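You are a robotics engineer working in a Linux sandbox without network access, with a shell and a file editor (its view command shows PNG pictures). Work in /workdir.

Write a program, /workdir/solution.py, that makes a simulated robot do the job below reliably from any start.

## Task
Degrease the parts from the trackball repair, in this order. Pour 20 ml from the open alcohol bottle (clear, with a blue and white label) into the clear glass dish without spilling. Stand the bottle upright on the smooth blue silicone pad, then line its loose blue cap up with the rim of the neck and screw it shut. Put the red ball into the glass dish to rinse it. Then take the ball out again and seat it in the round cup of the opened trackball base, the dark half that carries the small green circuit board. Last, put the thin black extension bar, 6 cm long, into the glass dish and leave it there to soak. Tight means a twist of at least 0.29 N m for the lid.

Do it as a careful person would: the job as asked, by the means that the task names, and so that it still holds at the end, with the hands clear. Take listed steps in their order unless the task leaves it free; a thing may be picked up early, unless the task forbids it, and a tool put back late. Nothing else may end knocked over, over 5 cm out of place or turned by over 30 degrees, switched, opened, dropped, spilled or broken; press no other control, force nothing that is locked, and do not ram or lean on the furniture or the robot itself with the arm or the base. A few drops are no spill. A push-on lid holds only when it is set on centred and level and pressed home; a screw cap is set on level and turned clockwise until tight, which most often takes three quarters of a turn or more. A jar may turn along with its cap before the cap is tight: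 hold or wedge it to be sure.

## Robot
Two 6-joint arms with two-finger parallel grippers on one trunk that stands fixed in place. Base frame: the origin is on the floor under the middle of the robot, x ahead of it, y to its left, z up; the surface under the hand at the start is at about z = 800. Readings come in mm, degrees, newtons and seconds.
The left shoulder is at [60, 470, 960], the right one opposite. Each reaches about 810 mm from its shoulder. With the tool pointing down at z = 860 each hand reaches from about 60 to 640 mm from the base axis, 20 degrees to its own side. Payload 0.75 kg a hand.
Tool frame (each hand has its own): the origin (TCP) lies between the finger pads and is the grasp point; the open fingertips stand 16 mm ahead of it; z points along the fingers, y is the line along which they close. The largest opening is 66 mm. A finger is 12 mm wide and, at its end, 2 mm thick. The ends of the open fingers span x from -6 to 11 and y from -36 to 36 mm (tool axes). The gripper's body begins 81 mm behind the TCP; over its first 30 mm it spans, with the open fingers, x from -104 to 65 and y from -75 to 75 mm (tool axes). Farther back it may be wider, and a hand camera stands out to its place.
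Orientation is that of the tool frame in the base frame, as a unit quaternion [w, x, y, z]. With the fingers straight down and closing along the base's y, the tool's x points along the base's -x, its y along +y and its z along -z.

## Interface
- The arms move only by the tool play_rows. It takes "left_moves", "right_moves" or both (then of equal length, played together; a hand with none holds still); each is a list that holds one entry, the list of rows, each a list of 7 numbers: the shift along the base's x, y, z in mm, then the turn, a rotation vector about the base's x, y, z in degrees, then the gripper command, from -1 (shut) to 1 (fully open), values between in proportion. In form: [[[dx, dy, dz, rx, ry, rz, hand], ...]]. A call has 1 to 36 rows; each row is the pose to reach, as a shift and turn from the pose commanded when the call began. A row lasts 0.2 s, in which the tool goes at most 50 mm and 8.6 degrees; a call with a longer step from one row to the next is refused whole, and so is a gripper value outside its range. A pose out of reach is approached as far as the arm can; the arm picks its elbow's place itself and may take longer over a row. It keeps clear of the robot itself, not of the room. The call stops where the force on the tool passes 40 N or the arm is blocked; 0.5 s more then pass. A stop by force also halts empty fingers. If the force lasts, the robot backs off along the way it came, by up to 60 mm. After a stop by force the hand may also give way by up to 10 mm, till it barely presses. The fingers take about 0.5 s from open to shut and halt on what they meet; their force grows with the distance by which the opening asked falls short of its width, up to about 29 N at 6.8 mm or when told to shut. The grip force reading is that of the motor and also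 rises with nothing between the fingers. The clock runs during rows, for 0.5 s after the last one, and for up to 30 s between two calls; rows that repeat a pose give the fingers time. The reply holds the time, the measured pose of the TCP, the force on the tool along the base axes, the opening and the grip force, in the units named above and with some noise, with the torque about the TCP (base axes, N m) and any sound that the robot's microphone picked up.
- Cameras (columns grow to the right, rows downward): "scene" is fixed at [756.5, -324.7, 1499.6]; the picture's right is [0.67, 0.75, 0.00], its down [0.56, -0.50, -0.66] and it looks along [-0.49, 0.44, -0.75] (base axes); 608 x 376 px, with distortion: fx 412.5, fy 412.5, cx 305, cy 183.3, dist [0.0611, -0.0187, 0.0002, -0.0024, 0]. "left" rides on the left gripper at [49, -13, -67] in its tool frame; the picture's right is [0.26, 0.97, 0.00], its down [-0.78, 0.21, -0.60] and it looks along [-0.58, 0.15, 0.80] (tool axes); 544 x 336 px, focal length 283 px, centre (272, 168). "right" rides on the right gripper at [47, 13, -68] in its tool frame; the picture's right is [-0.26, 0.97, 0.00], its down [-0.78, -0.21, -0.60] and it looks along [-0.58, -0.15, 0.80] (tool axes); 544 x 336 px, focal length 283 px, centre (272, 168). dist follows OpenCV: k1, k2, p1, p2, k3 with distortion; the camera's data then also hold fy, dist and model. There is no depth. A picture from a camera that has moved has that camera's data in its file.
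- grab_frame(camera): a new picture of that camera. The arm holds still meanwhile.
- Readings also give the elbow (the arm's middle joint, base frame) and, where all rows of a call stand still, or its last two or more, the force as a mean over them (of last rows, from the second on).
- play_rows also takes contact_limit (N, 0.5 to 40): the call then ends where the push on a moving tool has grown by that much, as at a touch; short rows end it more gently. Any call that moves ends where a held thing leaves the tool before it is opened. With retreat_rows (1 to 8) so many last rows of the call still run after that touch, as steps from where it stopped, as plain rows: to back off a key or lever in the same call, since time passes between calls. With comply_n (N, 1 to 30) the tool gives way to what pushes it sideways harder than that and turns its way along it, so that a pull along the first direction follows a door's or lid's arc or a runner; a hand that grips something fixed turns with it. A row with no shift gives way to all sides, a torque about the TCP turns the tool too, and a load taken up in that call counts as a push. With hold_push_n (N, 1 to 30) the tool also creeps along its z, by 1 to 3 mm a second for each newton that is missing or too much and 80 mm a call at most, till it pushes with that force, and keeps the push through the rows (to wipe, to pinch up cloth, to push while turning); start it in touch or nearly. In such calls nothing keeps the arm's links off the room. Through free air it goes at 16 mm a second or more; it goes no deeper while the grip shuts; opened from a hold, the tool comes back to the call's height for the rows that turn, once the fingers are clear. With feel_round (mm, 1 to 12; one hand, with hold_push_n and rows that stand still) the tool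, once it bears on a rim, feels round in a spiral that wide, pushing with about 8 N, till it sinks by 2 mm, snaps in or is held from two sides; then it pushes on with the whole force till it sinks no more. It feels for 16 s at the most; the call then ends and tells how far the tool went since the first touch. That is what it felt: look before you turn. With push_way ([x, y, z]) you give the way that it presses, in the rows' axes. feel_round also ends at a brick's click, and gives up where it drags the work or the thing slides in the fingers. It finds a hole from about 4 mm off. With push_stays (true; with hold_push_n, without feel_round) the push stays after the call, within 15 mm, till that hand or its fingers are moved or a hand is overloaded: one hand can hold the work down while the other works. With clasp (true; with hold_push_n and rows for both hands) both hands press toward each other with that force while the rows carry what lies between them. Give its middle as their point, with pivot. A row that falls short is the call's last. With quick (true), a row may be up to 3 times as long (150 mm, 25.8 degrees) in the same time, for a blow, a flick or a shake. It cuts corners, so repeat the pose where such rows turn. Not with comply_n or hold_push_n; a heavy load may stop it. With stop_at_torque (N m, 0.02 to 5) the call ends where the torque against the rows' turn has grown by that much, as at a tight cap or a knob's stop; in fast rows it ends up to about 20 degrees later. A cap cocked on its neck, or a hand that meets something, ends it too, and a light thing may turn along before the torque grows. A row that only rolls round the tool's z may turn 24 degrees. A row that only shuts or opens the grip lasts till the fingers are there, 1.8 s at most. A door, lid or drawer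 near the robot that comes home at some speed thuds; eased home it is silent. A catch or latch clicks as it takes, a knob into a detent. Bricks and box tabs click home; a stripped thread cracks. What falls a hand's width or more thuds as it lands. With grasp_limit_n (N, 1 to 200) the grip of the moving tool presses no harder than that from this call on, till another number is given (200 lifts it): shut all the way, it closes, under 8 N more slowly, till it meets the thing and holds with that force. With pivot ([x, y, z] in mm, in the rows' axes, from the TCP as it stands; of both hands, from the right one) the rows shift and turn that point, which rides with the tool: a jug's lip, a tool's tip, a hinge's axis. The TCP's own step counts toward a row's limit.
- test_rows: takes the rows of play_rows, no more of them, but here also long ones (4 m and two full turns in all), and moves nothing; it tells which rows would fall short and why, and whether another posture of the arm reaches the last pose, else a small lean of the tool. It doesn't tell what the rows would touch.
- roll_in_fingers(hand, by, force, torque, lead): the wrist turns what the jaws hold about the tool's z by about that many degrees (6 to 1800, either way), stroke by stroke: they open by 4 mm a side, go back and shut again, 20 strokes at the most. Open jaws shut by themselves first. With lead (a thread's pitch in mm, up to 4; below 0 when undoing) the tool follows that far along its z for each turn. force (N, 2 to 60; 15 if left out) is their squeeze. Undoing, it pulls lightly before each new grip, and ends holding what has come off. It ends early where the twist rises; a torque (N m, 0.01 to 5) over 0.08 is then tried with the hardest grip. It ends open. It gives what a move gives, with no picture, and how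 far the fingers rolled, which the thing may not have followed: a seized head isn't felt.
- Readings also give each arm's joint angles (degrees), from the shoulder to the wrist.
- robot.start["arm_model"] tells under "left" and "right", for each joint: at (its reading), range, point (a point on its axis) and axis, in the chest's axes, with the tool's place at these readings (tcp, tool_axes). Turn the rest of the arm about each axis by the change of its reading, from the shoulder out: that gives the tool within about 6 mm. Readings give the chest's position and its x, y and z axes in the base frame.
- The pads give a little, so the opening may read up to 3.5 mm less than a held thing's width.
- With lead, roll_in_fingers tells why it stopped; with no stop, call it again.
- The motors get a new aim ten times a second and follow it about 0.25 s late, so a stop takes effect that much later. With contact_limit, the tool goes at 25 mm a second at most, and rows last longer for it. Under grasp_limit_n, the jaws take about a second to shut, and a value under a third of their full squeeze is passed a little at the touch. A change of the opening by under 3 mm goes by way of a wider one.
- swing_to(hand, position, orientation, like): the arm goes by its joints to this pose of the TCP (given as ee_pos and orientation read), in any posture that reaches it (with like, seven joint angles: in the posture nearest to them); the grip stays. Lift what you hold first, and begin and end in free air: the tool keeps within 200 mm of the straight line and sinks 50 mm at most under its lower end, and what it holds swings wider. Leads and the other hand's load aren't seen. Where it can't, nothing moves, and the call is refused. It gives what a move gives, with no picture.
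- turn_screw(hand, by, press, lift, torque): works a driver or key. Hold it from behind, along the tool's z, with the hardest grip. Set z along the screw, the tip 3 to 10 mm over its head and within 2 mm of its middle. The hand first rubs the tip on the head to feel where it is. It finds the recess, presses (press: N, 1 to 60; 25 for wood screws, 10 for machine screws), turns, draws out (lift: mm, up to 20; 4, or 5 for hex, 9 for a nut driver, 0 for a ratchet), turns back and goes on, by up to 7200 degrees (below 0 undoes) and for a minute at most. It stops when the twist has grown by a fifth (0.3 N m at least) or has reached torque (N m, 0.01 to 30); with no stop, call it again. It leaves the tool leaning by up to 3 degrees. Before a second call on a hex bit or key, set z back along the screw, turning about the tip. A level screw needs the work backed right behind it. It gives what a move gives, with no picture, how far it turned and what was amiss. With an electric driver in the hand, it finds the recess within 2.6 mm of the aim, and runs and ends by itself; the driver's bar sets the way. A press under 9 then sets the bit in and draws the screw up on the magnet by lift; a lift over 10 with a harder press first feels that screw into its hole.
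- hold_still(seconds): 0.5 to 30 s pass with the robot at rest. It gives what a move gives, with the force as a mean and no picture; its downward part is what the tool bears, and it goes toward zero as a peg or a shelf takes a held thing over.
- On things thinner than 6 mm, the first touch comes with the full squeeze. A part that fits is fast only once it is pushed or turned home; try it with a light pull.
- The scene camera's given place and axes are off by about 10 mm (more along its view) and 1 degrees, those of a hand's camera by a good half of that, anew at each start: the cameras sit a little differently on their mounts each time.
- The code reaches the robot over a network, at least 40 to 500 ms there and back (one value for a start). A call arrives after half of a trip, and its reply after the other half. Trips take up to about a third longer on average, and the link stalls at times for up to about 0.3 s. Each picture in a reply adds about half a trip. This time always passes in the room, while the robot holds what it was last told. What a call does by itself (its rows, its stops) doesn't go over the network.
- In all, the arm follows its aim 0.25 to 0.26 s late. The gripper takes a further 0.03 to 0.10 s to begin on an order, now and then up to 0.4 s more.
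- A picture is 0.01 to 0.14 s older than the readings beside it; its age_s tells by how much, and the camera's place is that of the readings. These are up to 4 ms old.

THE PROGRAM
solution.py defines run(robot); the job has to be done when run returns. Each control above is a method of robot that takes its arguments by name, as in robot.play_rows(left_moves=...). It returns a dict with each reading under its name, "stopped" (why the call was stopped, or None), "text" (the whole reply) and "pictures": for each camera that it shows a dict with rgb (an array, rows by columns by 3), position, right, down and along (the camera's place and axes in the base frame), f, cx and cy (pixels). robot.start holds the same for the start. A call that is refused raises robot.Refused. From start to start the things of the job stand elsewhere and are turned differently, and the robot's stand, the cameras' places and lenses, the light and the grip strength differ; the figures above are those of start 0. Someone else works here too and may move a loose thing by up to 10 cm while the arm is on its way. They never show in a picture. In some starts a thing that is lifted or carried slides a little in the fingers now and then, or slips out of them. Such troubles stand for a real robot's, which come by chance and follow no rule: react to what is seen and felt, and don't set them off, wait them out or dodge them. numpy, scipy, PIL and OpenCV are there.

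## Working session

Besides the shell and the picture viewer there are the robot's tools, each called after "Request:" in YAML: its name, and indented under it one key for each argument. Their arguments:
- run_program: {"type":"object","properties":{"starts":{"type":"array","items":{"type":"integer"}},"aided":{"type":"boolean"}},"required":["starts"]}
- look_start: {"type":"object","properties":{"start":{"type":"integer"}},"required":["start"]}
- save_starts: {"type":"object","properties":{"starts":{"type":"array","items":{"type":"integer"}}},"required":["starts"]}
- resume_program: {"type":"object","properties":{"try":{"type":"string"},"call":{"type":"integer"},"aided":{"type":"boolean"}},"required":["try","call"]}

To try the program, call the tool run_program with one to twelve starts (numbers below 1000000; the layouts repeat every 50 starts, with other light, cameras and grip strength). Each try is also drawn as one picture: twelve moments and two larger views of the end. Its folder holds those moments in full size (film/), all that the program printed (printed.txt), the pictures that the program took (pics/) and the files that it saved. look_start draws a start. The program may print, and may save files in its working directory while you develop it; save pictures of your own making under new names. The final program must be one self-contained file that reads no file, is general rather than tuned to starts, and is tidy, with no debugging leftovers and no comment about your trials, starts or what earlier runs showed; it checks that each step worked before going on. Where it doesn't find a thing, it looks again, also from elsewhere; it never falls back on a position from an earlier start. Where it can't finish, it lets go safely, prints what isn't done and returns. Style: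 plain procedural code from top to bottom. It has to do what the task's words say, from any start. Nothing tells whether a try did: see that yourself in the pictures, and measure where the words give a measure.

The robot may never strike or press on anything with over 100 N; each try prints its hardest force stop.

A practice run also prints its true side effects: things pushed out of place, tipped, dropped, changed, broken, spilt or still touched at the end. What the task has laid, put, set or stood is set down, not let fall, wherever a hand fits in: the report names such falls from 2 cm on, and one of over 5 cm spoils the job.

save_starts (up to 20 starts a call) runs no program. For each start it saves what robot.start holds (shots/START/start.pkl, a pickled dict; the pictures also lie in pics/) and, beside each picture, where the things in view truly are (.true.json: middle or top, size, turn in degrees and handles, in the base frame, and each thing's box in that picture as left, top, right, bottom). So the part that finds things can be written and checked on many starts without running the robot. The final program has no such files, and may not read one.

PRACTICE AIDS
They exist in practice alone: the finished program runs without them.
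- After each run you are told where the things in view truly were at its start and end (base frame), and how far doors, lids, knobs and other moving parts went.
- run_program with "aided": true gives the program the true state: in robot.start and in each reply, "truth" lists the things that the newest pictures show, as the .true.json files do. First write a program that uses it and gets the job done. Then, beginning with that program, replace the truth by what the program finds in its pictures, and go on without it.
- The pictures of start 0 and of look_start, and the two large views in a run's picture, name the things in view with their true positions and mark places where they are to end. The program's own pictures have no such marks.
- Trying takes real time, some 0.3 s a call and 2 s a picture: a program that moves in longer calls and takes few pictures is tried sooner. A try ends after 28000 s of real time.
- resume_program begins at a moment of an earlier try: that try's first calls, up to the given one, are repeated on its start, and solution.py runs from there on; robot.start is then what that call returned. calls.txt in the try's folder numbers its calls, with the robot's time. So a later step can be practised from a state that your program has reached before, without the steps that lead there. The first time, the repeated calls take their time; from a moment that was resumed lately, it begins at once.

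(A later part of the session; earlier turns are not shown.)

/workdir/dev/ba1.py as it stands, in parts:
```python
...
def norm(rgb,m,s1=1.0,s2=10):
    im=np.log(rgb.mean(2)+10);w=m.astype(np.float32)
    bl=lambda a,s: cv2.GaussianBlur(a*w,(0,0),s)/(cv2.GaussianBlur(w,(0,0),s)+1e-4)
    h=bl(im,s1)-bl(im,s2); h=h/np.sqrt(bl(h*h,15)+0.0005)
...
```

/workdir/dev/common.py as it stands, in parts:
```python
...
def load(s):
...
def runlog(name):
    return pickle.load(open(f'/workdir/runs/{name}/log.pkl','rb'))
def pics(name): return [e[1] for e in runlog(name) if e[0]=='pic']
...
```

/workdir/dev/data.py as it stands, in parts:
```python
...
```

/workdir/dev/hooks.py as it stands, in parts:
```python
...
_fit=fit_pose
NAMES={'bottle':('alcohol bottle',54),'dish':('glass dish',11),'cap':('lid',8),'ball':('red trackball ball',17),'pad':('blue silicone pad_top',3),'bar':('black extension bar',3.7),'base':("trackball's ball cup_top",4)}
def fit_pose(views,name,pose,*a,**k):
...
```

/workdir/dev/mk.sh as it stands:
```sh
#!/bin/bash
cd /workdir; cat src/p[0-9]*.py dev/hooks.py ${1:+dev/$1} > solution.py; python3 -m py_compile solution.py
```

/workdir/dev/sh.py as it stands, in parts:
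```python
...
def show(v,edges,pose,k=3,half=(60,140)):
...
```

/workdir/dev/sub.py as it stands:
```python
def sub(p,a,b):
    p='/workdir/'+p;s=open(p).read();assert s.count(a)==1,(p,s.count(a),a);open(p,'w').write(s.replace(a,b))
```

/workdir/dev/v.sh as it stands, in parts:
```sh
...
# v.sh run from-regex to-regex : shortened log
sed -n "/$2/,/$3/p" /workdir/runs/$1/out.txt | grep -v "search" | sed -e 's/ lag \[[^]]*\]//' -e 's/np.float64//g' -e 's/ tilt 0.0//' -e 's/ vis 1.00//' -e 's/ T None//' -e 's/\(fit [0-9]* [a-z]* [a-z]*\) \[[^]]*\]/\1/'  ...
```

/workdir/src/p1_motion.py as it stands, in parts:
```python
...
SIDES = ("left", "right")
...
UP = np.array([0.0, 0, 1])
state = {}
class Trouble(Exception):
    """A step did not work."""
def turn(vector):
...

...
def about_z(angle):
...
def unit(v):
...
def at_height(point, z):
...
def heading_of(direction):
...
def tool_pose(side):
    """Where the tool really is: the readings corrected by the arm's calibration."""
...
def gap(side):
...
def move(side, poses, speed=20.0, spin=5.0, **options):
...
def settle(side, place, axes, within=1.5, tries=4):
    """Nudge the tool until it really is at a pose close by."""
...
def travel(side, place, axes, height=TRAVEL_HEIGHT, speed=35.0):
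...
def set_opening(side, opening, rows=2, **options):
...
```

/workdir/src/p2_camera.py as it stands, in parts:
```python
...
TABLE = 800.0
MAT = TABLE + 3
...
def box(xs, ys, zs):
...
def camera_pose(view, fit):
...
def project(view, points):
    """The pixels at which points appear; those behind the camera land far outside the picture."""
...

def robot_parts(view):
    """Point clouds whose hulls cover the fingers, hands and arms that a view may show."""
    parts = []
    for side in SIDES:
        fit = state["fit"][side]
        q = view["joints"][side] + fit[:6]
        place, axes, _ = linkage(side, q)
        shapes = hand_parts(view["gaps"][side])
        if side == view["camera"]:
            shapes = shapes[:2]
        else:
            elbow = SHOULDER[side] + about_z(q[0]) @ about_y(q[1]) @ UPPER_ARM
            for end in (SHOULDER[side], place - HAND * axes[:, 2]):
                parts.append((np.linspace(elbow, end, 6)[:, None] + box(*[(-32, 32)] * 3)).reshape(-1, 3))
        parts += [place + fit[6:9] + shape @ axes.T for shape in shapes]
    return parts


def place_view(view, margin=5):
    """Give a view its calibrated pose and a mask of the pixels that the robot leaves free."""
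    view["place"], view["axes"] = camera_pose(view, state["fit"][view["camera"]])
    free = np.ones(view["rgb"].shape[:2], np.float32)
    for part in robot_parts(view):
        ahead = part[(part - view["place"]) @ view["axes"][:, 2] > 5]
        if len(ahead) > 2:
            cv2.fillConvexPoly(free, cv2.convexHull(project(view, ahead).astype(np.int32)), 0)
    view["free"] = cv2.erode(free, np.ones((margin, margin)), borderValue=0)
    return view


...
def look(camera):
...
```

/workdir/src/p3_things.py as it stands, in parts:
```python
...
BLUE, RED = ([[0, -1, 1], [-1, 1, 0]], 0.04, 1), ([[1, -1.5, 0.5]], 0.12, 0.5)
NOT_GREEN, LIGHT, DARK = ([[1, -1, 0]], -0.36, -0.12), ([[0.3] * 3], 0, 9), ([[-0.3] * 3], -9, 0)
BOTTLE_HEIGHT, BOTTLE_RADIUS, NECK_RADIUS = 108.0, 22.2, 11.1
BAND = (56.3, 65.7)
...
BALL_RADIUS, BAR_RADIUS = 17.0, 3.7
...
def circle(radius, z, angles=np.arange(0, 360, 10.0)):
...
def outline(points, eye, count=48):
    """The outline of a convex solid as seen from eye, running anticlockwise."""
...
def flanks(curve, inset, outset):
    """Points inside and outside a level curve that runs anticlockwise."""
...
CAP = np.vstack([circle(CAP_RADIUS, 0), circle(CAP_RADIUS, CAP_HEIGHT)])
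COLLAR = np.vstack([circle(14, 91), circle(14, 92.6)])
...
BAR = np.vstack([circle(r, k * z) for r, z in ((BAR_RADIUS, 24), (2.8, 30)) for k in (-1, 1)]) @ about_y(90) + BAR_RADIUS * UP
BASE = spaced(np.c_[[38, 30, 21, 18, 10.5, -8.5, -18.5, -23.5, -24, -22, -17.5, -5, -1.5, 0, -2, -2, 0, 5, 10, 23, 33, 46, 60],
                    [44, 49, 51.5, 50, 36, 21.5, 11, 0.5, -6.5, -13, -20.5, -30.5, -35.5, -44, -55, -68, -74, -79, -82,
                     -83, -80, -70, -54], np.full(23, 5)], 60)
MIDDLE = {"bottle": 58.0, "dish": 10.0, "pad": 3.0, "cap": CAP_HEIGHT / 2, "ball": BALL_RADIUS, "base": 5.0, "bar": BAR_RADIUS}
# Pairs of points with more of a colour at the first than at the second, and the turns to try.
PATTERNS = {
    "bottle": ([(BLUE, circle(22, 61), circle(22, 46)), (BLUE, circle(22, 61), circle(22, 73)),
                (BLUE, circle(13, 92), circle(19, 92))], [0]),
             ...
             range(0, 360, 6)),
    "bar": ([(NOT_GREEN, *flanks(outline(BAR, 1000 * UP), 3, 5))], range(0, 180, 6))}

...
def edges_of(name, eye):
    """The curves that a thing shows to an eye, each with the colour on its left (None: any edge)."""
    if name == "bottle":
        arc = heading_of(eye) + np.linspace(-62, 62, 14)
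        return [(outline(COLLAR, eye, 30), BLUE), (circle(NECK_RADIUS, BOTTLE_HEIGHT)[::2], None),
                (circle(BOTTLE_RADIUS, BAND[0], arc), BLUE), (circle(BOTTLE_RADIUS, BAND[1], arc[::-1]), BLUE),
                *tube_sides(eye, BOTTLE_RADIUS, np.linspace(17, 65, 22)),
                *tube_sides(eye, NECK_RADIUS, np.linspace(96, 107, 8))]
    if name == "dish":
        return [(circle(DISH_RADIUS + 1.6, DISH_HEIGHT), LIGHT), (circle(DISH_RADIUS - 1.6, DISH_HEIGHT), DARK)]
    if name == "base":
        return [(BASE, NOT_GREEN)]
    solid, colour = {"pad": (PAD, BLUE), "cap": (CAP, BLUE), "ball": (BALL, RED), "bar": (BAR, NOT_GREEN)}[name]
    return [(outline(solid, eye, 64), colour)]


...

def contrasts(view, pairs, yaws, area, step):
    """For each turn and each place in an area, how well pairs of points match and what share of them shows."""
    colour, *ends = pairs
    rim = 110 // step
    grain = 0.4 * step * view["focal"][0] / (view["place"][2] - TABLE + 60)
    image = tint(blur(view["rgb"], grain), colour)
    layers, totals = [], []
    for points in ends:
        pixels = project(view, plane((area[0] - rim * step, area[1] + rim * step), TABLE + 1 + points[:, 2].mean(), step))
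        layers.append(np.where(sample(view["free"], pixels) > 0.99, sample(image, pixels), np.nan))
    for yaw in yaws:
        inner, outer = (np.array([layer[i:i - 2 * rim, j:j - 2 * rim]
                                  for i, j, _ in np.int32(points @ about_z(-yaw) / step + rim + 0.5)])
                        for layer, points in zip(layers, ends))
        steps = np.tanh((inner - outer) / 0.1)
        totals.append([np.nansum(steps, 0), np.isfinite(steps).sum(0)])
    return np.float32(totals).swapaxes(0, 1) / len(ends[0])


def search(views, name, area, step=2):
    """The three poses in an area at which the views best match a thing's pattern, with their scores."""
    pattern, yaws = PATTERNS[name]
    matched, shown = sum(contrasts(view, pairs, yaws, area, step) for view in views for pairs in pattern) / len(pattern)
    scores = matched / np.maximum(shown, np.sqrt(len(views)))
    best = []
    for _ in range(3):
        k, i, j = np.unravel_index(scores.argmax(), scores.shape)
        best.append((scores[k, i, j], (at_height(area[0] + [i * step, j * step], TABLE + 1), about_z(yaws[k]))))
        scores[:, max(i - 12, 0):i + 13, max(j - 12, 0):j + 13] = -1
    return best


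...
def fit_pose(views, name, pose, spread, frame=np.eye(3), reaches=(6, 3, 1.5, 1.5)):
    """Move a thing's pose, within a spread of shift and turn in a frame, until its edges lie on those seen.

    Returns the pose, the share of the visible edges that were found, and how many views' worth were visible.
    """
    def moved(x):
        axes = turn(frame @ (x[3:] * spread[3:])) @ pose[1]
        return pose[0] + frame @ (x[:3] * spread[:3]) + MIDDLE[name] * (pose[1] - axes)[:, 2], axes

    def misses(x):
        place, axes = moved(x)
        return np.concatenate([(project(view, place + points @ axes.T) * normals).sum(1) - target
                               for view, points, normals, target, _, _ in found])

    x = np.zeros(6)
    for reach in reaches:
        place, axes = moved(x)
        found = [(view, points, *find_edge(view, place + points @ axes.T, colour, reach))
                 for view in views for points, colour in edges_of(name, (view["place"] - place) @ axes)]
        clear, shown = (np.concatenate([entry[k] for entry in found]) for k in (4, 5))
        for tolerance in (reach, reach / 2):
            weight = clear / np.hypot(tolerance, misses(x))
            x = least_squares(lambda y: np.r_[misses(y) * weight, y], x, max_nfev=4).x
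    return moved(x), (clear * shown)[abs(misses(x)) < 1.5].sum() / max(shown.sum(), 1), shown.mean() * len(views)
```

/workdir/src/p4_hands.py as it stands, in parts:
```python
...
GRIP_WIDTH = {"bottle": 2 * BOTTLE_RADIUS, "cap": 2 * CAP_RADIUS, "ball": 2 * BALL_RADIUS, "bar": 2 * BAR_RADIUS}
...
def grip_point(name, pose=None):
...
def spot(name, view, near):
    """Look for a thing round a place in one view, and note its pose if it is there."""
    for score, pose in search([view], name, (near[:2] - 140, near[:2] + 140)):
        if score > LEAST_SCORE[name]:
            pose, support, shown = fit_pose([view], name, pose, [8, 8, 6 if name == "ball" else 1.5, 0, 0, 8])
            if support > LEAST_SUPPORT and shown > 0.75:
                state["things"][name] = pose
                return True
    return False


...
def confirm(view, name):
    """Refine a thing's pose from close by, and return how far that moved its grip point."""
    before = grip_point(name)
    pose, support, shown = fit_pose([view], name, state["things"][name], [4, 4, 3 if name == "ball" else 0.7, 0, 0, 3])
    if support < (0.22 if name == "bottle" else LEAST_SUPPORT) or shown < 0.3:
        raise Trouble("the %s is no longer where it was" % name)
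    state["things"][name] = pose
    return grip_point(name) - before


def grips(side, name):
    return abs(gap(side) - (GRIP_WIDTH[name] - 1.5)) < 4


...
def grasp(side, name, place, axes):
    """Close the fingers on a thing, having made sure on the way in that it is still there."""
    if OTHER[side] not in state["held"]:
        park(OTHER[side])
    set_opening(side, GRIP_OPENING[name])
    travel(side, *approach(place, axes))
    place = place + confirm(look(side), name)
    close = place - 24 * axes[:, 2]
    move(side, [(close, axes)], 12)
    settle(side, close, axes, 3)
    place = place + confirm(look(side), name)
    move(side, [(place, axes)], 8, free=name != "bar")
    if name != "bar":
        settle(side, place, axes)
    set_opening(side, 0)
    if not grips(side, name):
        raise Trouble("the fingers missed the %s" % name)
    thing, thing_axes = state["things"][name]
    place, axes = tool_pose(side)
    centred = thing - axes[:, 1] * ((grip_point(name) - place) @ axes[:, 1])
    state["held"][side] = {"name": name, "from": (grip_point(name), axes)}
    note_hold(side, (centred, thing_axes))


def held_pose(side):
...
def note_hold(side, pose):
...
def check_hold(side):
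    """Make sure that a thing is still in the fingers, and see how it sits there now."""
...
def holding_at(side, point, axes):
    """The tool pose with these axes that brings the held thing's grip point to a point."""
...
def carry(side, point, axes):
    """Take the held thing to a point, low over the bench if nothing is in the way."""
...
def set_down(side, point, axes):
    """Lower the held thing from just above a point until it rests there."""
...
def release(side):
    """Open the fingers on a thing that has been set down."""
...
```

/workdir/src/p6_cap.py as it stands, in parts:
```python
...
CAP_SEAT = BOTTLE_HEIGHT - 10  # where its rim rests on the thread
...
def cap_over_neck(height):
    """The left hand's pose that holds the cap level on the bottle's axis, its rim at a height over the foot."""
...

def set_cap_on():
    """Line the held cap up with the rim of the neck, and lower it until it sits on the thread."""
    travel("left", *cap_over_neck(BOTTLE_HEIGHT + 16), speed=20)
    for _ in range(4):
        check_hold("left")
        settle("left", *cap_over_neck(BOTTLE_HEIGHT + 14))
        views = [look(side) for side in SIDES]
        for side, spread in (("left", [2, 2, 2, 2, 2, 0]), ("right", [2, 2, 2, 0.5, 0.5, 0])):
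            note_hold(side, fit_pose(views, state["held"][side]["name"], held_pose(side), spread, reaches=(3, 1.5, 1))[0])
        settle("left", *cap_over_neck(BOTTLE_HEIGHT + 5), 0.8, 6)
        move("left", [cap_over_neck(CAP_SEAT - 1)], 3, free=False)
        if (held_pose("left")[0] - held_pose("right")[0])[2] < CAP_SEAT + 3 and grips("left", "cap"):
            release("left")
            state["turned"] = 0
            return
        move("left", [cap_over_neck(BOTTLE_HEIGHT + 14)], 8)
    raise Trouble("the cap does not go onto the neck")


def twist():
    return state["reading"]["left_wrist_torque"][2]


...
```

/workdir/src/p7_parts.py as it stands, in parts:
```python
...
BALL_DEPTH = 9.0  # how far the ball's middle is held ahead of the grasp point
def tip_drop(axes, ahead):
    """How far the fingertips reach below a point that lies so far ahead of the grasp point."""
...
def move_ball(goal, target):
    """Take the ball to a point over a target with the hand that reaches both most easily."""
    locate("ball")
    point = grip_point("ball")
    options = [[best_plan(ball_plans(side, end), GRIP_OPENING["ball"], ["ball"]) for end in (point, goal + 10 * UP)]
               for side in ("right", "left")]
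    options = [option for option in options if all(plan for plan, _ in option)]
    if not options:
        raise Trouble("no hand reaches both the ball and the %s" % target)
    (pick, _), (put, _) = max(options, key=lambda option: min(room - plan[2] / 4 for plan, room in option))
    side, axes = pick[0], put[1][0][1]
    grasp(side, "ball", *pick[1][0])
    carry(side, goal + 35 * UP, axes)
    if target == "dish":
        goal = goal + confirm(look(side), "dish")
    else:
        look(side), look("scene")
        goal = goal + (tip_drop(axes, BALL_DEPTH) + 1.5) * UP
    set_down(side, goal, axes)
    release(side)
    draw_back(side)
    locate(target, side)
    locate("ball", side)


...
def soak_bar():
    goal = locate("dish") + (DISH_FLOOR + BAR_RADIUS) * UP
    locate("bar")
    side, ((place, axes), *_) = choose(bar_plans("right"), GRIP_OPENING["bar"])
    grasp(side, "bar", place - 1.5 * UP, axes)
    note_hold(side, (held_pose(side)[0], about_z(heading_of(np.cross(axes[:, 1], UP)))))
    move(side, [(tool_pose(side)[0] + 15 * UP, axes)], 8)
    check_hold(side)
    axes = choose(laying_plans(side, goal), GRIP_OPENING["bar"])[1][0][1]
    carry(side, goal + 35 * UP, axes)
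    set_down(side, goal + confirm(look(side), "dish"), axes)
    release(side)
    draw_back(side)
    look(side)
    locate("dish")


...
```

View /workdir/view/a.png

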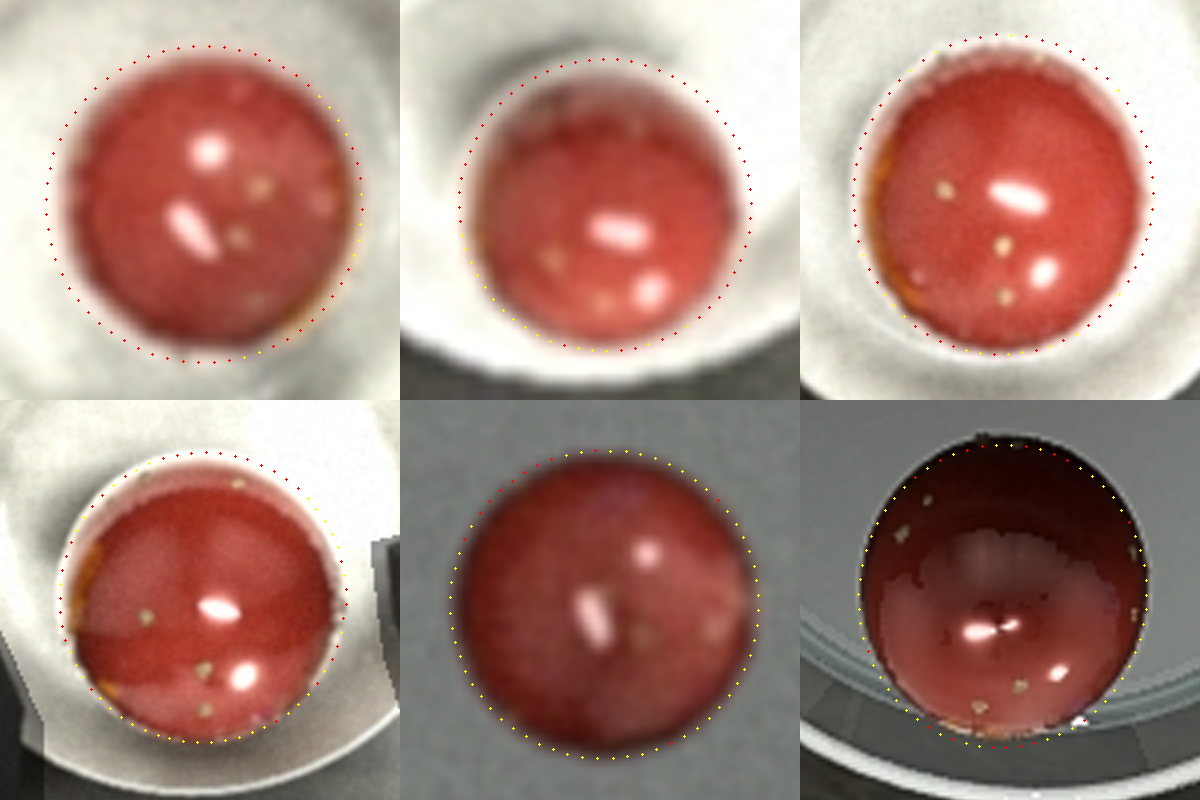

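```bash
cd /workdir/dev && python3 - <<'E'
from sub import sub
# masks
sub('src/p2_camera.py','''def robot_parts(view):
    """Point clouds whose hulls cover the fingers, hands and arms that a view may show."""
    parts = []
    for side in SIDES:''','''def robot_parts(view, sides):
    """Point clouds whose hulls cover the fingers, hands and arms that a view may show."""
    parts = []
    for side in sides:''')
sub('src/p2_camera.py','''def place_view(view, margin=5):
    """Give a view its calibrated pose and a mask of the pixels that the robot leaves free."""
    view["place"], view["axes"] = camera_pose(view, state["fit"][view["camera"]])
    free = np.ones(view["rgb"].shape[:2], np.float32)
    for part in robot_parts(view):
        ahead = part[(part - view["place"]) @ view["axes"][:, 2] > 5]
        if len(ahead) > 2:
            cv2.fillConvexPoly(free, cv2.convexHull(project(view, ahead).astype(np.int32)), 0)
    view["free"] = cv2.erode(free, np.ones((margin, margin)), borderValue=0)
    return view
''','''def mask_view(view, parts, margin=5):
    """Note which pixels of a view some convex parts leave free."""
    free = np.ones(view["rgb"].shape[:2], np.float32)
    for part in parts:
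        ahead = part[(part - view["place"]) @ view["axes"][:, 2] > 5]
        if len(ahead) > 2:
            cv2.fillConvexPoly(free, cv2.convexHull(project(view, ahead).astype(np.int32)), 0)
    view["free"] = cv2.erode(free, np.ones((margin, margin)), borderValue=0)
    return view


def place_view(view, margin=5):
    """Give a view its calibrated pose, and mask the robot in it."""
    view["place"], view["axes"] = camera_pose(view, state["fit"][view["camera"]])
    return mask_view(view, robot_parts(view, SIDES), margin)
''')
P='src/p3_things.py'
sub(P,'''"ball": BALL_RADIUS, "base": 5.0, "bar": BAR_RADIUS}
''','''"ball": BALL_RADIUS, "base": 5.0,
          "bar": BAR_RADIUS, "neck": 100.0}
FOOT = {"bottle": TABLE + 1.5, "dish": TABLE, "pad": TABLE, "cap": TABLE, "ball": TABLE + 5, "base": MAT, "bar": MAT}
''')
sub(P,'''    if name == "dish":
        return [(circle(DISH''','''    if name == "neck":
        return [(outline(COLLAR, eye, 60), BLUE), (circle(NECK_RADIUS - 0.4, BOTTLE_HEIGHT), None)]
    if name == "dish":
        return [(circle(DISH''')
sub(P,'''        return [(BASE, NOT_GREEN)]
''','''        inner, outer = flanks(BASE, 0.5, 0.5)
        return [(BASE[((outer - inner) * unit(eye - BASE)).sum(1) > -0.35], NOT_GREEN)]
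''')
sub(P,'"bar": (BAR, NOT_GREEN)}','"bar": (BAR, BLACK)}')
sub(P,'''BOTTLE_HEIGHT, BOTTLE_RADIUS, NECK''','''BLACK = ([[0.5, -1, 0]], -2.75, -1.7)
BOTTLE_HEIGHT, BOTTLE_RADIUS, NECK''')
sub(P,'''    "bar": ([(NOT_GREEN, *flanks(outline(BAR, 1000 * UP), 3, 5))], range(0, 180, 6))}''','''    "bar": ([(BLACK, *flanks(outline(BAR, 1000 * UP, 36), 3, 5)),
             (BLACK, box((-26, -21, 21, 26), [0], [4]), box((-36, -40, 40, 36), [0], [4]))], range(0, 180, 4))}''')
sub(P,'def contrasts(view, pairs, yaws, area, step):','def contrasts(view, pairs, yaws, area, foot, step):')
sub(P,'TABLE + 1 + points[:, 2].mean()','foot + points[:, 2].mean()')
sub(P,'''    matched, shown = sum(contrasts(view, pairs, yaws, area, step) for view in views for pairs in pattern) / len(pattern)''','''    matched, shown = sum(contrasts(view, pairs, yaws, area, FOOT[name], step)
                         for view in views for pairs in pattern) / len(pattern)''')
sub(P,'[i * step, j * step], TABLE + 1)','[i * step, j * step], FOOT[name])')
sub(P,'''were visible.
    """
    def moved(x):
        axes = turn(frame @ (x[3:] * spread[3:])) @ pose[1]''','''were visible.
    The glossy ball looks smaller against a bright ground, so the size of its outline is left free.
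    """
    def moved(x):
        axes = turn(frame @ (x[3:6] * spread[3:])) @ pose[1]''')
sub(P,'''                               for view, points, normals, target, _, _ in found])

    x = np.zeros(6)''','''                               for view, points, normals, target, _, _ in found]) + 4 * x[6] * (name == "ball")

    x = np.zeros(7)''')
P='src/p4_hands.py'
sub(P,'[8, 8, 6 if name == "ball" else 1.5, 0, 0, 8]','[8, 8, 1, 0, 0, 8]')
sub(P,'[4, 4, 3 if name == "ball" else 0.7, 0, 0, 3]','[3, 3, 3 if name == "ball" else 0.5, 0, 0, 3]')
sub(P,'return abs(gap(side) - (GRIP_WIDTH[name] - 1.5)) < 4','return 0.75 * GRIP_WIDTH[name] - 1.5 < gap(side) < GRIP_WIDTH[name] + 2.5')
sub(P,'''    if name != "bar":
        settle(side, place, axes)
''','''    if name == "bar":
        set_opening(side, GRIP_WIDTH[name] + 5)
        move(side, [(place, axes)], free=False)
    else:
        settle(side, place, axes)
''')
P='src/p6_cap.py'
s=open('/workdir/'+P).read()
a=s.index('def set_cap_on');b=s.index('def twist')
s=s[:a]+'''def line_up():
    """See in one picture where the cap sits in the fingers and where the neck is below it."""
    check_hold("left")
    view = look("left")
    fingers = robot_parts(view, ["left"])
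    (rim, axes), _, _ = fit_pose([mask_view(view, fingers)], "cap", held_pose("left"), [3, 3, 3, 1, 5, 0], tool_pose("left")[1])
    note_hold("left", (rim, axes))
    pose, support, _ = fit_pose([mask_view(view, fingers + [rim + CAP @ axes.T], 9)], "neck",
                                (held_pose("right")[0], np.eye(3)), [3, 3, 0, 0, 0, 0], reaches=(4, 2, 1, 1))
    if support < 0.25:
        raise Trouble("the neck cannot be seen under the cap")
    note_hold("right", pose)


def set_cap_on():
    """Line the held cap up with the rim of the neck and lower it, circling if it rests on the rim."""
    travel("left", *cap_over_neck(BOTTLE_HEIGHT + 24), speed=20)
    for _ in range(4):
        move("left", [cap_over_neck(BOTTLE_HEIGHT + 16)], 6)
        line_up()
        for height in (11, 7, 3):
            move("left", [cap_over_neck(BOTTLE_HEIGHT + height)], 3)
        for radius in (0, 1.7, 3):
            place, axes = cap_over_neck(BOTTLE_HEIGHT - 3.5)
            ring = circle(radius, 0, np.arange(0, 390 * bool(radius), 30))
            move("left", [(place + step, axes) for step in ring] + [cap_over_neck(BOTTLE_HEIGHT - 6)], 3, free=False)
            if (held_pose("left")[0] - held_pose("right")[0])[2] < BOTTLE_HEIGHT - 3 and grips("left", "cap"):
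                move("left", [cap_over_neck(CAP_SEAT - 1.5)], 3, free=False)
            if (held_pose("left")[0] - held_pose("right")[0])[2] < BOTTLE_HEIGHT - 5.5:
                release("left")
                state["turned"] = 0
                return
        move("left", [cap_over_neck(BOTTLE_HEIGHT + 24)], 8)
    raise Trouble("the cap does not go onto the neck")


'''+s[b:]
open('/workdir/'+P,'w').write(s)
P='src/p7_parts.py'
sub(P,'''    carry(side, goal + 35 * UP, axes)
    if target == "dish":
        goal = goal + confirm(look(side), "dish")
    else:
        look(side), look("scene")
        goal = goal + (tip_drop(axes, BALL_DEPTH) + 1.5) * UP
    set_down(side, goal, axes)''','''    carry(side, goal + 35 * UP - 60 * at_height(axes[:, 2], 0), axes)
    goal = goal + confirm(look(side), target)
    if target == "base":
        goal = goal + (tip_drop(axes, BALL_DEPTH) + 0.5) * UP
    move(side, [holding_at(side, goal + 28 * UP, axes)], 15)
    set_down(side, goal, axes)''')
sub(P,'''    note_hold(side, (held_pose(side)[0], about_z(heading_of(np.cross(axes[:, 1], UP)))))
''','''    along = unit(np.cross(axes[:, 1], UP))
    bar_axes = np.c_[along, axes[:, 1], np.cross(along, axes[:, 1])]
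    note_hold(side, (grip_point("bar", held_pose(side)) - BAR_RADIUS * bar_axes[:, 2], bar_axes))
''')
sub('dev/hooks.py',"NAMES={'bottle'","NAMES={'neck':('alcohol bottle',54),'bottle'")
E
cat det.py
```

```text
from data import *
import multiprocessing as mp
cv2.setNumThreads(1)
def job(r):
    out=[];V=run_views(r)
    for n in names:
        W=[v for v in V if v['tag']=='survey' and v['place'][2]>1100];t=time.time();C=search(W,n,BENCH,4 if n in ("pad","base") else 2)
        if r==R14[0] or C[0][0]-C[1][0]<.15 or length((C[0][1][0]-foot(V[0]['truth'],n))[:2])>12: print(r,n,len(W),'%.1f'%(time.time()-t),np.array([c[0] for c in C]),C[0][1][0]-foot(V[0]['truth'],n),C[1][1][0])
    for k,v in enumerate(V):
        for n in names:
            c=foot(v['truth'],n);t=time.time();C=search([v],n,(c[:2]-140,c[:2]+140));t=time.time()-t
            vis=np.mean(np.concatenate([sample(v['free'],project(v,c+p)) for p,_ in edges_of(n,v['place']-c)]))
            for rank,(s,pose) in enumerate(C):
                if s>0.15:
                    p,sup,sh=fit_pose([v],n,pose,np.array([8,8,6 if n=='ball' else 1.5,.01,.01,8]));out.append((r,k,v['camera'],n,rank,s,sup,sh,p[0]-c,vis,t,unit(v['place']-c)[2],pose[0]))
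                elif rank==0: out.append((r,k,v['camera'],n,0,s,0,0,pose[0]-c,vis,t,unit(v['place']-c)[2],pose[0]))
    return out
names=sys.argv[1:] or list(PATTERNS)
O=sum(mp.Pool(2).map(job,R14),[]);pickle.dump(O,open('/tmp/O.pkl','wb'))
for n in names:
    A=[o for o in O if o[3]==n];good=[o for o in A if length(o[8])<22 and o[9]>.9 and o[11]>.5];bad=[o for o in A if length(o[8])>=25 and o[11]>.6]
    print(n,'t %.2f'%np.mean([o[10] for o in A]),'seen',sum(o[4]==0 and o[9]>.9 and o[11]>.5 for o in A),'found',len(good),'top',sum(o[4]==0 for o in good),'score',np.percentile([o[5] for o in good],[0,10,50]),'sup',np.percentile([o[6] for o in good],[0,10,50]))
    for o in sorted(bad,key=lambda o:-o[5]*o[6])[:2]: print('     bad',o[0][-2:],o[1],o[2],'%.2f %.2f %.2f'%o[5:8],o[12],'vis %.1f'%o[9])
```

```bash
cd /workdir/dev && sed -i "s/np.array(\[8,8,6 if n=='ball' else 1.5,.01,.01,8\])/np.array([8,8,1,0,0,8])/" det.py && time python3 det.py bar base ball; cd ..; dev/mk.sh
```

```text
014_start2 bar 5 5.1 [1.   0.75 0.73] [4. 8. 0.] [ 480. -208.  803.]
014_start2 base 5 2.4 [0.89 0.61 0.59] [3. 9. 0.] [418.   8. 803.]
014_start2 ball 5 0.2 [0.89 0.32 0.23] [ 2.  6. -2.] [ 592. -132.  805.]
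014_start4 bar 5 4.9 [0.96 0.82 0.79] [2. 2. 0.] [662.  16. 803.]
bar t 0.11 seen 72 found 72 top 70 score [0.93 0.99 1.  ] sup [0.23 0.38 0.61]
     bad t2 9 right 0.95 0.66 1.00 [668. -20. 803.] vis 1.0
     bad t5 0 left 0.96 0.63 1.00 [674.  10. 803.] vis 0.2
base t 0.28 seen 49 found 45 top 45 score [0.61 0.92 0.95] sup [0.41 0.48 0.63]
     bad t5 0 left 0.71 0.64 1.00 [661.  15. 803.] vis 1.0
     bad t6 27 scene 0.70 0.62 1.00 [623.  -9. 803.] vis 1.0
ball t 0.01 seen 52 found 56 top 52 score [0.2  0.97 1.  ] sup [0.05 0.1  0.36]
     bad t3 27 scene 0.45 0.24 1.00 [610. -38. 805.] vis 1.0
     bad t6 16 right 0.49 0.19 0.48 [ 592. -102.  805.] vis 0.0
real	1m9.733s
user	2m8.924s
sys	0m6.102s
```

Request:
run_program:
  starts: [5,8,3,9]
  aided: true

```text
start 5: the program ran to its end; ended at 1180 s after 526 calls; force stops 0; side effects: none; picture: runs/019_start5/film.png
truly, at the start (base frame, mm): alcohol bottle middle [309.0, -29.0, 854.0], turned 148.0 degrees; glass dish middle [319.0, -145.0, 811.0], turned 44.0 degrees; blue silicone pad top [420.0, 150.0, 803.0], turned -90.0 degrees; red trackball ball middle [500.0, -190.0, 824.0], turned -90.0 degrees; trackball's ball cup top [591.0, 45.0, 807.0], turned -90.0 degrees; black extension bar middle [558.0, -50.0, 807.0], turned -90.0 degrees; blue silicone pad middle [420.0, 150.0, 801.0], turned -90.0 degrees; small white dish middle [500.0, -190.0, 810.0], turned -90.0 degrees; battery test button middle [512.0, -250.0, 819.0], slid to -0.0 (shut 0.0, open 2.0); lid middle [460.0, 20.0, 808.0], turned -90.0 degrees; battery tester middle [550.0, -250.0, 816.0], turned -90.0 degrees; cooling fan rotor middle [560.0, -390.0, 810.0], turned to -0.0 degrees (shut 0.0, open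 360.0); small cooling fan middle [560.0, -390.0, 809.0], turned -90.0 degrees; grey and purple screwdriver middle [645.0, -84.0, 814.0], turned 97.0 degrees; trackball base middle [614.0, 29.0, 814.0], turned -90.0 degrees; steel screw dish middle [665.0, -285.0, 809.0], turned -90.0 degrees
truly, at the end (base frame, mm): alcohol bottle middle [407.0, 127.0, 857.0], turned 147.0 degrees; glass dish middle [328.0, -140.0, 811.0], turned 46.0 degrees; blue silicone pad top [420.0, 150.0, 803.0], turned -90.0 degrees; red trackball ball middle [586.0, 60.0, 824.0], turned -2.0 degrees; trackball's ball cup top [586.0, 60.0, 807.0], turned -87.0 degrees; black extension bar middle [330.0, -148.0, 808.0], turned -149.0 degrees; lid middle [407.0, 127.0, 907.0], turned 13.0 degrees; blue silicone pad middle [420.0, 150.0, 801.0], turned -90.0 degrees; battery test button middle [512.0, -250.0, 819.0], slid to -0.0 (shut 0.0, open 2.0); cooling fan rotor middle [560.0, -390.0, 810.0], turned to -0.0 degrees (shut 0.0, open 360.0); small cooling fan middle [560.0, -390.0, 809.0], turned -90.0 degrees; small white dish middle [500.0, -190.0, 810.0], turned -90.0 degrees; battery tester middle [550.0, -250.0, 816.0], turned -90.0 degrees; battery charger middle [570.0, -530.0, 819.0], turned -90.0 degrees
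truly, parts that move: battery test button slides from 0 (shut) to 2 (open) mm: -0 at the start, -0 to -0 on the way, -0 at the end; cooling fan rotor turns from 0 (shut) to 360 (open) degrees: -0 at the start, -0 to -0 on the way, -0 at the end; crocodile clip jaw turns from 0 (shut) to 24 (open) degrees: -0 at the start, -0 to -0 on the way, -0 at the end; scroll wheel turns from 0 (shut) to 360 (open) degrees: 0 at the start, 0 to 0 on the way, 0 at the end; battery tester contact slides from 0 (shut) to 3 (open) mm: -0 at the start, -0 to -0 on the way, -0 at the end; power supply switch turns from -12 (shut) to 12 (open) degrees: -12 at the start, -12 to -12 on the way, -12 at the end; voltage knob turns from 0 (shut) to 270 (open) degrees: 0 at the start, 0 to 0 on the way, 0 at the end; left charger contact slides from 0 (shut) to 3 (open) mm: -0 at the start, -0 to -0 on the way, -0 at the end
Poured 23.0 ml.
Setback: the ball is no longer where it was.
Setback: the ball is no longer where it was.
Setback: the bar is no longer where it was.
Setback: the bar is no longer where it was.
Setback: the dish is nowhere to be seen.
Setback: the dish is no longer where it was.
Setback: the dish is no longer where it was.
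Not done, because the dish is no longer where it was: leave the bar in the dish; take the hands clear.

start 8: the program ran to its end; ended at 944 s after 440 calls; force stops 0; side effects: none; picture: runs/019_start8/film.png
truly, at the start (base frame, mm): alcohol bottle middle [327.0, -63.0, 854.0], turned 75.0 degrees; glass dish middle [429.0, -80.0, 811.0], turned 124.0 degrees; blue silicone pad top [420.0, 150.0, 803.0], turned -90.0 degrees; red trackball ball middle [500.0, -190.0, 824.0], turned -90.0 degrees; trackball's ball cup top [591.0, 45.0, 807.0], turned -90.0 degrees; black extension bar middle [558.0, -50.0, 807.0], turned -90.0 degrees; blue silicone pad middle [420.0, 150.0, 801.0], turned -90.0 degrees; lid middle [460.0, 20.0, 808.0], turned -90.0 degrees; trackball base middle [614.0, 29.0, 814.0], turned -90.0 degrees; small white dish middle [500.0, -190.0, 810.0], turned -90.0 degrees; green grid mat middle [651.0, 99.0, 801.0], turned -90.0 degrees; battery test button middle [512.0, -250.0, 819.0], slid to -0.0 (shut 0.0, open 2.0); crocodile clip jaw middle [685.0, 147.0, 816.0], turned to -0.0 degrees (shut 0.0, open 24.0); steel crocodile clip middle [685.0, 149.0, 813.0], turned -90.0 degrees; grey and purple screwdriver middle [645.0, -84.0, 814.0], turned 97.0 degrees; scroll wheel middle [702.0, 68.0, 821.0], turned to 0.0 degrees (shut 0.0, open 360.0)
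truly, at the end (base frame, mm): alcohol bottle middle [409.0, 136.0, 857.0], turned 79.0 degrees; glass dish middle [460.0, -49.0, 811.0], turned 123.0 degrees; blue silicone pad top [420.0, 150.0, 803.0], turned -90.0 degrees; red trackball ball middle [591.0, 45.0, 824.0], turned -80.0 degrees; trackball's ball cup top [591.0, 45.0, 807.0], turned -90.0 degrees; black extension bar middle [461.0, -47.0, 808.0], turned -73.0 degrees; lid middle [409.0, 136.0, 907.0], turned 58.0 degrees; battery test button middle [517.0, -250.0, 819.0], slid to -0.0 (shut 0.0, open 2.0); blue silicone pad middle [420.0, 150.0, 801.0], turned -90.0 degrees; cooling fan rotor middle [560.0, -390.0, 810.0], turned to -0.0 degrees (shut 0.0, open 360.0); small cooling fan middle [560.0, -390.0, 809.0], turned -90.0 degrees; small white dish middle [501.0, -190.0, 810.0], turned -88.0 degrees; charge button middle [540.0, -550.0, 825.0], slid to -0.0 (shut 0.0, open 2.0); battery tester middle [555.0, -250.0, 816.0], turned -90.0 degrees; battery charger middle [570.0, -530.0, 819.0], turned -90.0 degrees
truly, parts that move: battery test button slides from 0 (shut) to 2 (open) mm: -0 at the start, -0 to -0 on the way, -0 at the end; crocodile clip jaw turns from 0 (shut) to 24 (open) degrees: -0 at the start, -0 to -0 on the way, -0 at the end; scroll wheel turns from 0 (shut) to 360 (open) degrees: 0 at the start, 0 to 0 on the way, 0 at the end; cooling fan rotor turns from 0 (shut) to 360 (open) degrees: -0 at the start, -0 to -0 on the way, -0 at the end; charge button slides from 0 (shut) to 2 (open) mm: -0 at the start, -0 to -0 on the way, -0 at the end; battery tester contact slides from 0 (shut) to 3 (open) mm: -0 at the start, -0 to -0 on the way, -0 at the end; right silver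 button slides from 0 (shut) to 0 (open) mm: -0 at the start, -0 to -0 on the way, -0 at the end; button board screw turns from 0 (shut) to 360 (open) degrees: 360 at the start, 360 to 360 on the way, 360 at the end
Setback: the level in the bottle cannot be read.
Setback: the level in the bottle cannot be read.
Poured 22.4 ml.
Setback: the ball does not sit in the fingers as it should.
The job is done.

start 3: the program ran to its end; ended at 652 s after 263 calls; force stops 0; side effects: none; picture: runs/019_start3/film.png
truly, at the start (base frame, mm): alcohol bottle middle [254.0, 117.0, 854.0], turned -110.0 degrees; glass dish middle [391.0, -109.0, 811.0], turned 12.0 degrees; blue silicone pad top [420.0, 200.0, 803.0], turned -90.0 degrees; red trackball ball middle [500.0, -140.0, 824.0], turned -90.0 degrees; trackball's ball cup top [591.0, 95.0, 807.0], turned -90.0 degrees; black extension bar middle [558.0, 0.0, 807.0], turned -90.0 degrees; blue silicone pad middle [420.0, 200.0, 801.0], turned -90.0 degrees; lid middle [460.0, 70.0, 808.0], turned -90.0 degrees; small white dish middle [500.0, -140.0, 810.0], turned -90.0 degrees; battery test button middle [512.0, -200.0, 819.0], slid to -0.0 (shut 0.0, open 2.0); battery tester middle [550.0, -200.0, 816.0], turned -90.0 degrees; grey and purple screwdriver middle [645.0, -34.0, 814.0], turned 97.0 degrees; trackball base middle [614.0, 79.0, 814.0], turned -90.0 degrees; cooling fan rotor middle [560.0, -340.0, 810.0], turned to -0.0 degrees (shut 0.0, open 360.0); small cooling fan middle [560.0, -340.0, 809.0], turned -90.0 degrees; green grid mat middle [651.0, 149.0, 801.0], turned -90.0 degrees
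truly, at the end (base frame, mm): alcohol bottle middle [410.0, 176.0, 857.0], turned -139.0 degrees; glass dish middle [391.0, -109.0, 811.0], turned 12.0 degrees; blue silicone pad top [420.0, 200.0, 803.0], turned -90.0 degrees; red trackball ball middle [500.0, -140.0, 824.0], turned -90.0 degrees; trackball's ball cup top [591.0, 95.0, 807.0], turned -90.0 degrees; black extension bar middle [558.0, 0.0, 807.0], turned -90.0 degrees; blue silicone pad middle [420.0, 200.0, 801.0], turned -90.0 degrees; battery test button middle [512.0, -200.0, 819.0], slid to -0.0 (shut 0.0, open 2.0); cooling fan rotor middle [560.0, -340.0, 810.0], turned to -0.0 degrees (shut 0.0, open 360.0); small cooling fan middle [560.0, -340.0, 809.0], turned -90.0 degrees; battery charger middle [570.0, -480.0, 819.0], turned -90.0 degrees; small white dish middle [500.0, -140.0, 810.0], turned -90.0 degrees; battery tester middle [550.0, -200.0, 816.0], turned -90.0 degrees; lid middle [460.0, 70.0, 808.0], turned -90.0 degrees
truly, parts that move: battery test button slides from 0 (shut) to 2 (open) mm: -0 at the start, -0 to -0 on the way, -0 at the end; cooling fan rotor turns from 0 (shut) to 360 (open) degrees: -0 at the start, -0 to -0 on the way, -0 at the end; scroll wheel turns from 0 (shut) to 360 (open) degrees: 0 at the start, 0 to 0 on the way, 0 at the end; crocodile clip jaw turns from 0 (shut) to 24 (open) degrees: -0 at the start, -0 to -0 on the way, -0 at the end; battery tester contact slides from 0 (shut) to 3 (open) mm: -0 at the start, -0 to -0 on the way, -0 at the end
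Setback: no hand can get there.
Setback: no hand can get there.
Setback: the level in the bottle cannot be read.
Setback: no hand can get there.
Setback: no hand can get there.
Not done, because no hand can get there: pour 20 ml into the glass dish; stand the bottle on the pad; screw the cap shut; rinse the ball in the dish; seat the ball in the trackball's cup; leave the bar in the dish; take the hands clear.

start 9: the program ran to its end; ended at 736 s after 335 calls; force stops 0; side effects: none; picture: runs/019_start9/film.png
truly, at the start (base frame, mm): alcohol bottle middle [264.0, 23.0, 854.0], turned 80.0 degrees; glass dish middle [362.0, -157.0, 811.0], turned -152.0 degrees; blue silicone pad top [420.0, 150.0, 803.0], turned -90.0 degrees; red trackball ball middle [500.0, -190.0, 824.0], turned -90.0 degrees; trackball's ball cup top [591.0, 45.0, 807.0], turned -90.0 degrees; black extension bar middle [558.0, -50.0, 807.0], turned -90.0 degrees; blue silicone pad middle [420.0, 150.0, 801.0], turned -90.0 degrees; lid middle [460.0, 20.0, 808.0], turned -90.0 degrees; trackball base middle [614.0, 29.0, 814.0], turned -90.0 degrees; small white dish middle [500.0, -190.0, 810.0], turned -90.0 degrees; battery test button middle [512.0, -250.0, 819.0], slid to -0.0 (shut 0.0, open 2.0); green grid mat middle [651.0, 99.0, 801.0], turned -90.0 degrees; crocodile clip jaw middle [685.0, 147.0, 816.0], turned to -0.0 degrees (shut 0.0, open 24.0); steel crocodile clip middle [685.0, 149.0, 813.0], turned -90.0 degrees; battery tester middle [550.0, -250.0, 816.0], turned -90.0 degrees; grey and purple screwdriver middle [645.0, -84.0, 814.0], turned 97.0 degrees
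truly, at the end (base frame, mm): alcohol bottle middle [405.0, 127.0, 857.0], turned 72.0 degrees; glass dish middle [356.0, -156.0, 811.0], turned -153.0 degrees; blue silicone pad top [420.0, 150.0, 803.0], turned -90.0 degrees; red trackball ball middle [589.0, 42.0, 824.0], turned -148.0 degrees; trackball's ball cup top [589.0, 42.0, 807.0], turned -89.0 degrees; black extension bar middle [356.0, -156.0, 808.0], turned -14.0 degrees; lid middle [405.0, 127.0, 907.0], turned 13.0 degrees; battery test button middle [512.0, -250.0, 819.0], slid to -0.0 (shut 0.0, open 2.0); blue silicone pad middle [420.0, 150.0, 801.0], turned -90.0 degrees; cooling fan rotor middle [560.0, -390.0, 810.0], turned to -0.0 degrees (shut 0.0, open 360.0); battery tester contact middle [548.0, -250.0, 828.0], slid to -0.0 (shut 0.0, open 3.0); small cooling fan middle [560.0, -390.0, 809.0], turned -90.0 degrees; small white dish middle [500.0, -190.0, 810.0], turned -90.0 degrees; charge button middle [540.0, -550.0, 825.0], slid to -0.0 (shut 0.0, open 2.0); battery tester middle [550.0, -250.0, 816.0], turned -90.0 degrees; left charger contact middle [568.0, -516.0, 834.0], slid to -0.0 (shut 0.0, open 3.0)
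truly, parts that move: battery test button slides from 0 (shut) to 2 (open) mm: -0 at the start, -0 to -0 on the way, -0 at the end; crocodile clip jaw turns from 0 (shut) to 24 (open) degrees: -0 at the start, -0 to -0 on the way, -0 at the end; cooling fan rotor turns from 0 (shut) to 360 (open) degrees: -0 at the start, -0 to -0 on the way, -0 at the end; charge button slides from 0 (shut) to 2 (open) mm: -0 at the start, -0 to -0 on the way, -0 at the end; left charger contact slides from 0 (shut) to 3 (open) mm: -0 at the start, -0 to -0 on the way, -0 at the end; scroll wheel turns from 0 (shut) to 360 (open) degrees: 0 at the start, 0 to 0 on the way, 0 at the end; battery tester contact slides from 0 (shut) to 3 (open) mm: -0 at the start, -0 to -0 on the way, -0 at the end; button board screw turns from 0 (shut) to 360 (open) degrees: 360 at the start, 360 to 360 on the way, 360 at the end
Poured 20.2 ml.
The job is done.
```

```bash
cd /workdir && cat > dev/s.py <<'E'
"""s.py runs... : troubles with context, pushes of things, pour"""
import sys,re,glob,pickle,numpy as np
def short(l):
    l=re.sub(r' lag \[[^]]*\]','',l);l=re.sub(r'(fit \d+ \w+ \w+) \[[^]]*\]',r'\1',l)
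    for x in ('np.float64',' tilt 0.0',' vis 1.00',' T None'): l=l.replace(x,'')
    return l.strip()[:200]
for pat in sys.argv[1:]:
  for d in sorted(glob.glob('/workdir/runs/%s*'%pat),key=lambda d:int(d.split('start')[1])):
    L=open(d+'/out.txt').read().split('\n');print('==',d.split('/')[-1],' '.join(l for l in open(d+'/printed.txt').read().split('\n') if not l.startswith('Setback'))[:70],*[l[13:] for l in L if l.startswith('< watch')][-1:])
    seen={}
    for i,l in enumerate(L):
        if ('TROUBLE' in l and 'TROUBLE' not in L[i-1] and 'TROUBLE' not in L[i-3]) or '!!' in l or 'Error' in l:
            key=' '.join(l.split()[2:]);seen[key]=seen.get(key,0)+1
            if seen[key]<=1:
                ctx=[x for x in L[max(i-4,0):i] if x.split() and x.split()[0] in('fit','room','search')][-1:]
                print('  ',short(l),'<=',*map(short,ctx))
    if any(v>1 for v in seen.values()): print('   repeats',[(k[:30],v) for k,v in seen.items() if v>1])
    G=pickle.load(open(d+'/log.pkl','rb'));last={};ev=[]
    marks=[(int(l.split()[1]),l.split()[3]) for l in L if re.match(r'> \d+ ',l)]
    for c,e in enumerate(G):
        r=e[1] if e[0] in('pic','start') else e[2]
        for t in r.get('truth') or []:
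            n=t['name']
            if 'centre' not in t or n in('alcohol bottle','lid','red trackball ball','black extension bar') or any(w in n for w in('button','contact','screw','rotor','jaw','wheel')): continue
            p=np.array(t['centre'])
            if n in last and np.linalg.norm(p-last[n])>2.5: ev.append('%d %s %s %s'%(c,[m for k,m in marks if k<c][-1],n,(p-last[n]).astype(int)));last[n]=p
            last.setdefault(n,p)
    if ev: print('   moved:','; '.join(ev[:8]))
E
python3 dev/s.py 019
```

```text
== 019_start3 Not done, because no hand can get there: pour 20 ml into the glass dis 83.33 kin 83.33
   TROUBLE 137 measure_fill no hand can get there <= room 0.0 None choose measure_fill
   TROUBLE 200 measure_fill the level in the bottle cannot be read <= fit 200 bottle l moved [1.5 0.4 0.2] sup 0.57 err [4.9 0.4 0.1] T 0
   repeats [('measure_fill no hand can get t', 4)]
== 019_start5 Poured 23.0 ml. Not done, because the dish is no longer where it was:  83.52 kin 83.52
   TROUBLE 233 rinse_ball the ball is no longer where it was <= fit 233 ball r moved [1.9 -2.9 0.2] sup 0.31 err [9.3 -0.1 -1.7] T 0
   TROUBLE 350 soak_bar the bar is no longer where it was <= fit 350 bar r moved [-1.5 -0.4 0.1] sup 0.34 err [8.1 -1.7 -0.1] T 90
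   TROUBLE 460 soak_bar the dish is nowhere to be seen <= search 460 dish 1 0.31[582 202] 0.30[692 152] 0.28[686 294]
   TROUBLE 483 soak_bar the dish is no longer where it was <= fit 483 dish r moved [-0.3 -0.1 -0.2] sup 0.04 vis 0.44 err [2.0 -8.7 -0.1] T 0
   repeats [('rinse_ball the ball is no long', 2), ('soak_bar the bar is no longer ', 2), ('soak_bar the dish is no longer', 2)]
   moved: 15 survey small nut socket [ 0 48  0]; 15 survey small nut socket [  0 -48   0]; 16 survey small nut socket [ 0 48  0]; 16 survey small nut socket [  0 -48   0]; 19 survey small nut socket [ 0 48  0]; 19 survey small nut socket [  0 -48   0]; 20 survey small nut socket [ 0 48  0]; 20 survey small nut socket [  0 -48   0]
== 019_start8 Poured 22.4 ml. The job is done.  83.36 kin 83.36
   TROUBLE 67 measure_fill the level in the bottle cannot be read <= fit 67 bottle l moved [-0.8 -0.7 1.3] sup 0.54 err [1.3 0.1 -0.1] T 0
   TROUBLE 332 seat_ball the ball does not sit in the fingers as it should <= fit 332 ball l moved [1.0 -1.5 -2.7] tilt 16.0 sup 0.08 vis 0.58 err [4.6 -10.4 0.9] T 49
   repeats [('measure_fill the level in the ', 2)]
   moved: 12 survey small nut socket [ 0 48  0]; 22 survey small nut socket [  0 -48   0]; 126 measure_fill small nut socket [ 0 48  0]; 173 stand_bottle cotton swab [-10  21   0]; 174 stand_bottle cotton swab [ 10 -21   0]; 174 stand_bottle cotton swab [-10  21   0]; 175 stand_bottle cotton swab [ 10 -21   0]; 175 stand_bottle cotton swab [-10  21   0]
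== 019_start9 Poured 20.2 ml. The job is done.  83.27 kin 83.27
   moved: 12 survey small nut socket [ 0 48  0]; 13 survey small nut socket [  0 -48   0]; 22 survey small nut socket [ 0 48  0]; 22 survey small nut socket [  0 -48   0]; 57 measure_fill small nut socket [ 0 48  0]; 58 measure_fill small nut socket [  0 -48   0]; 58 measure_fill small nut socket [ 0 48  0]; 66 take_bottle small nut socket [  0 -48   0]
```

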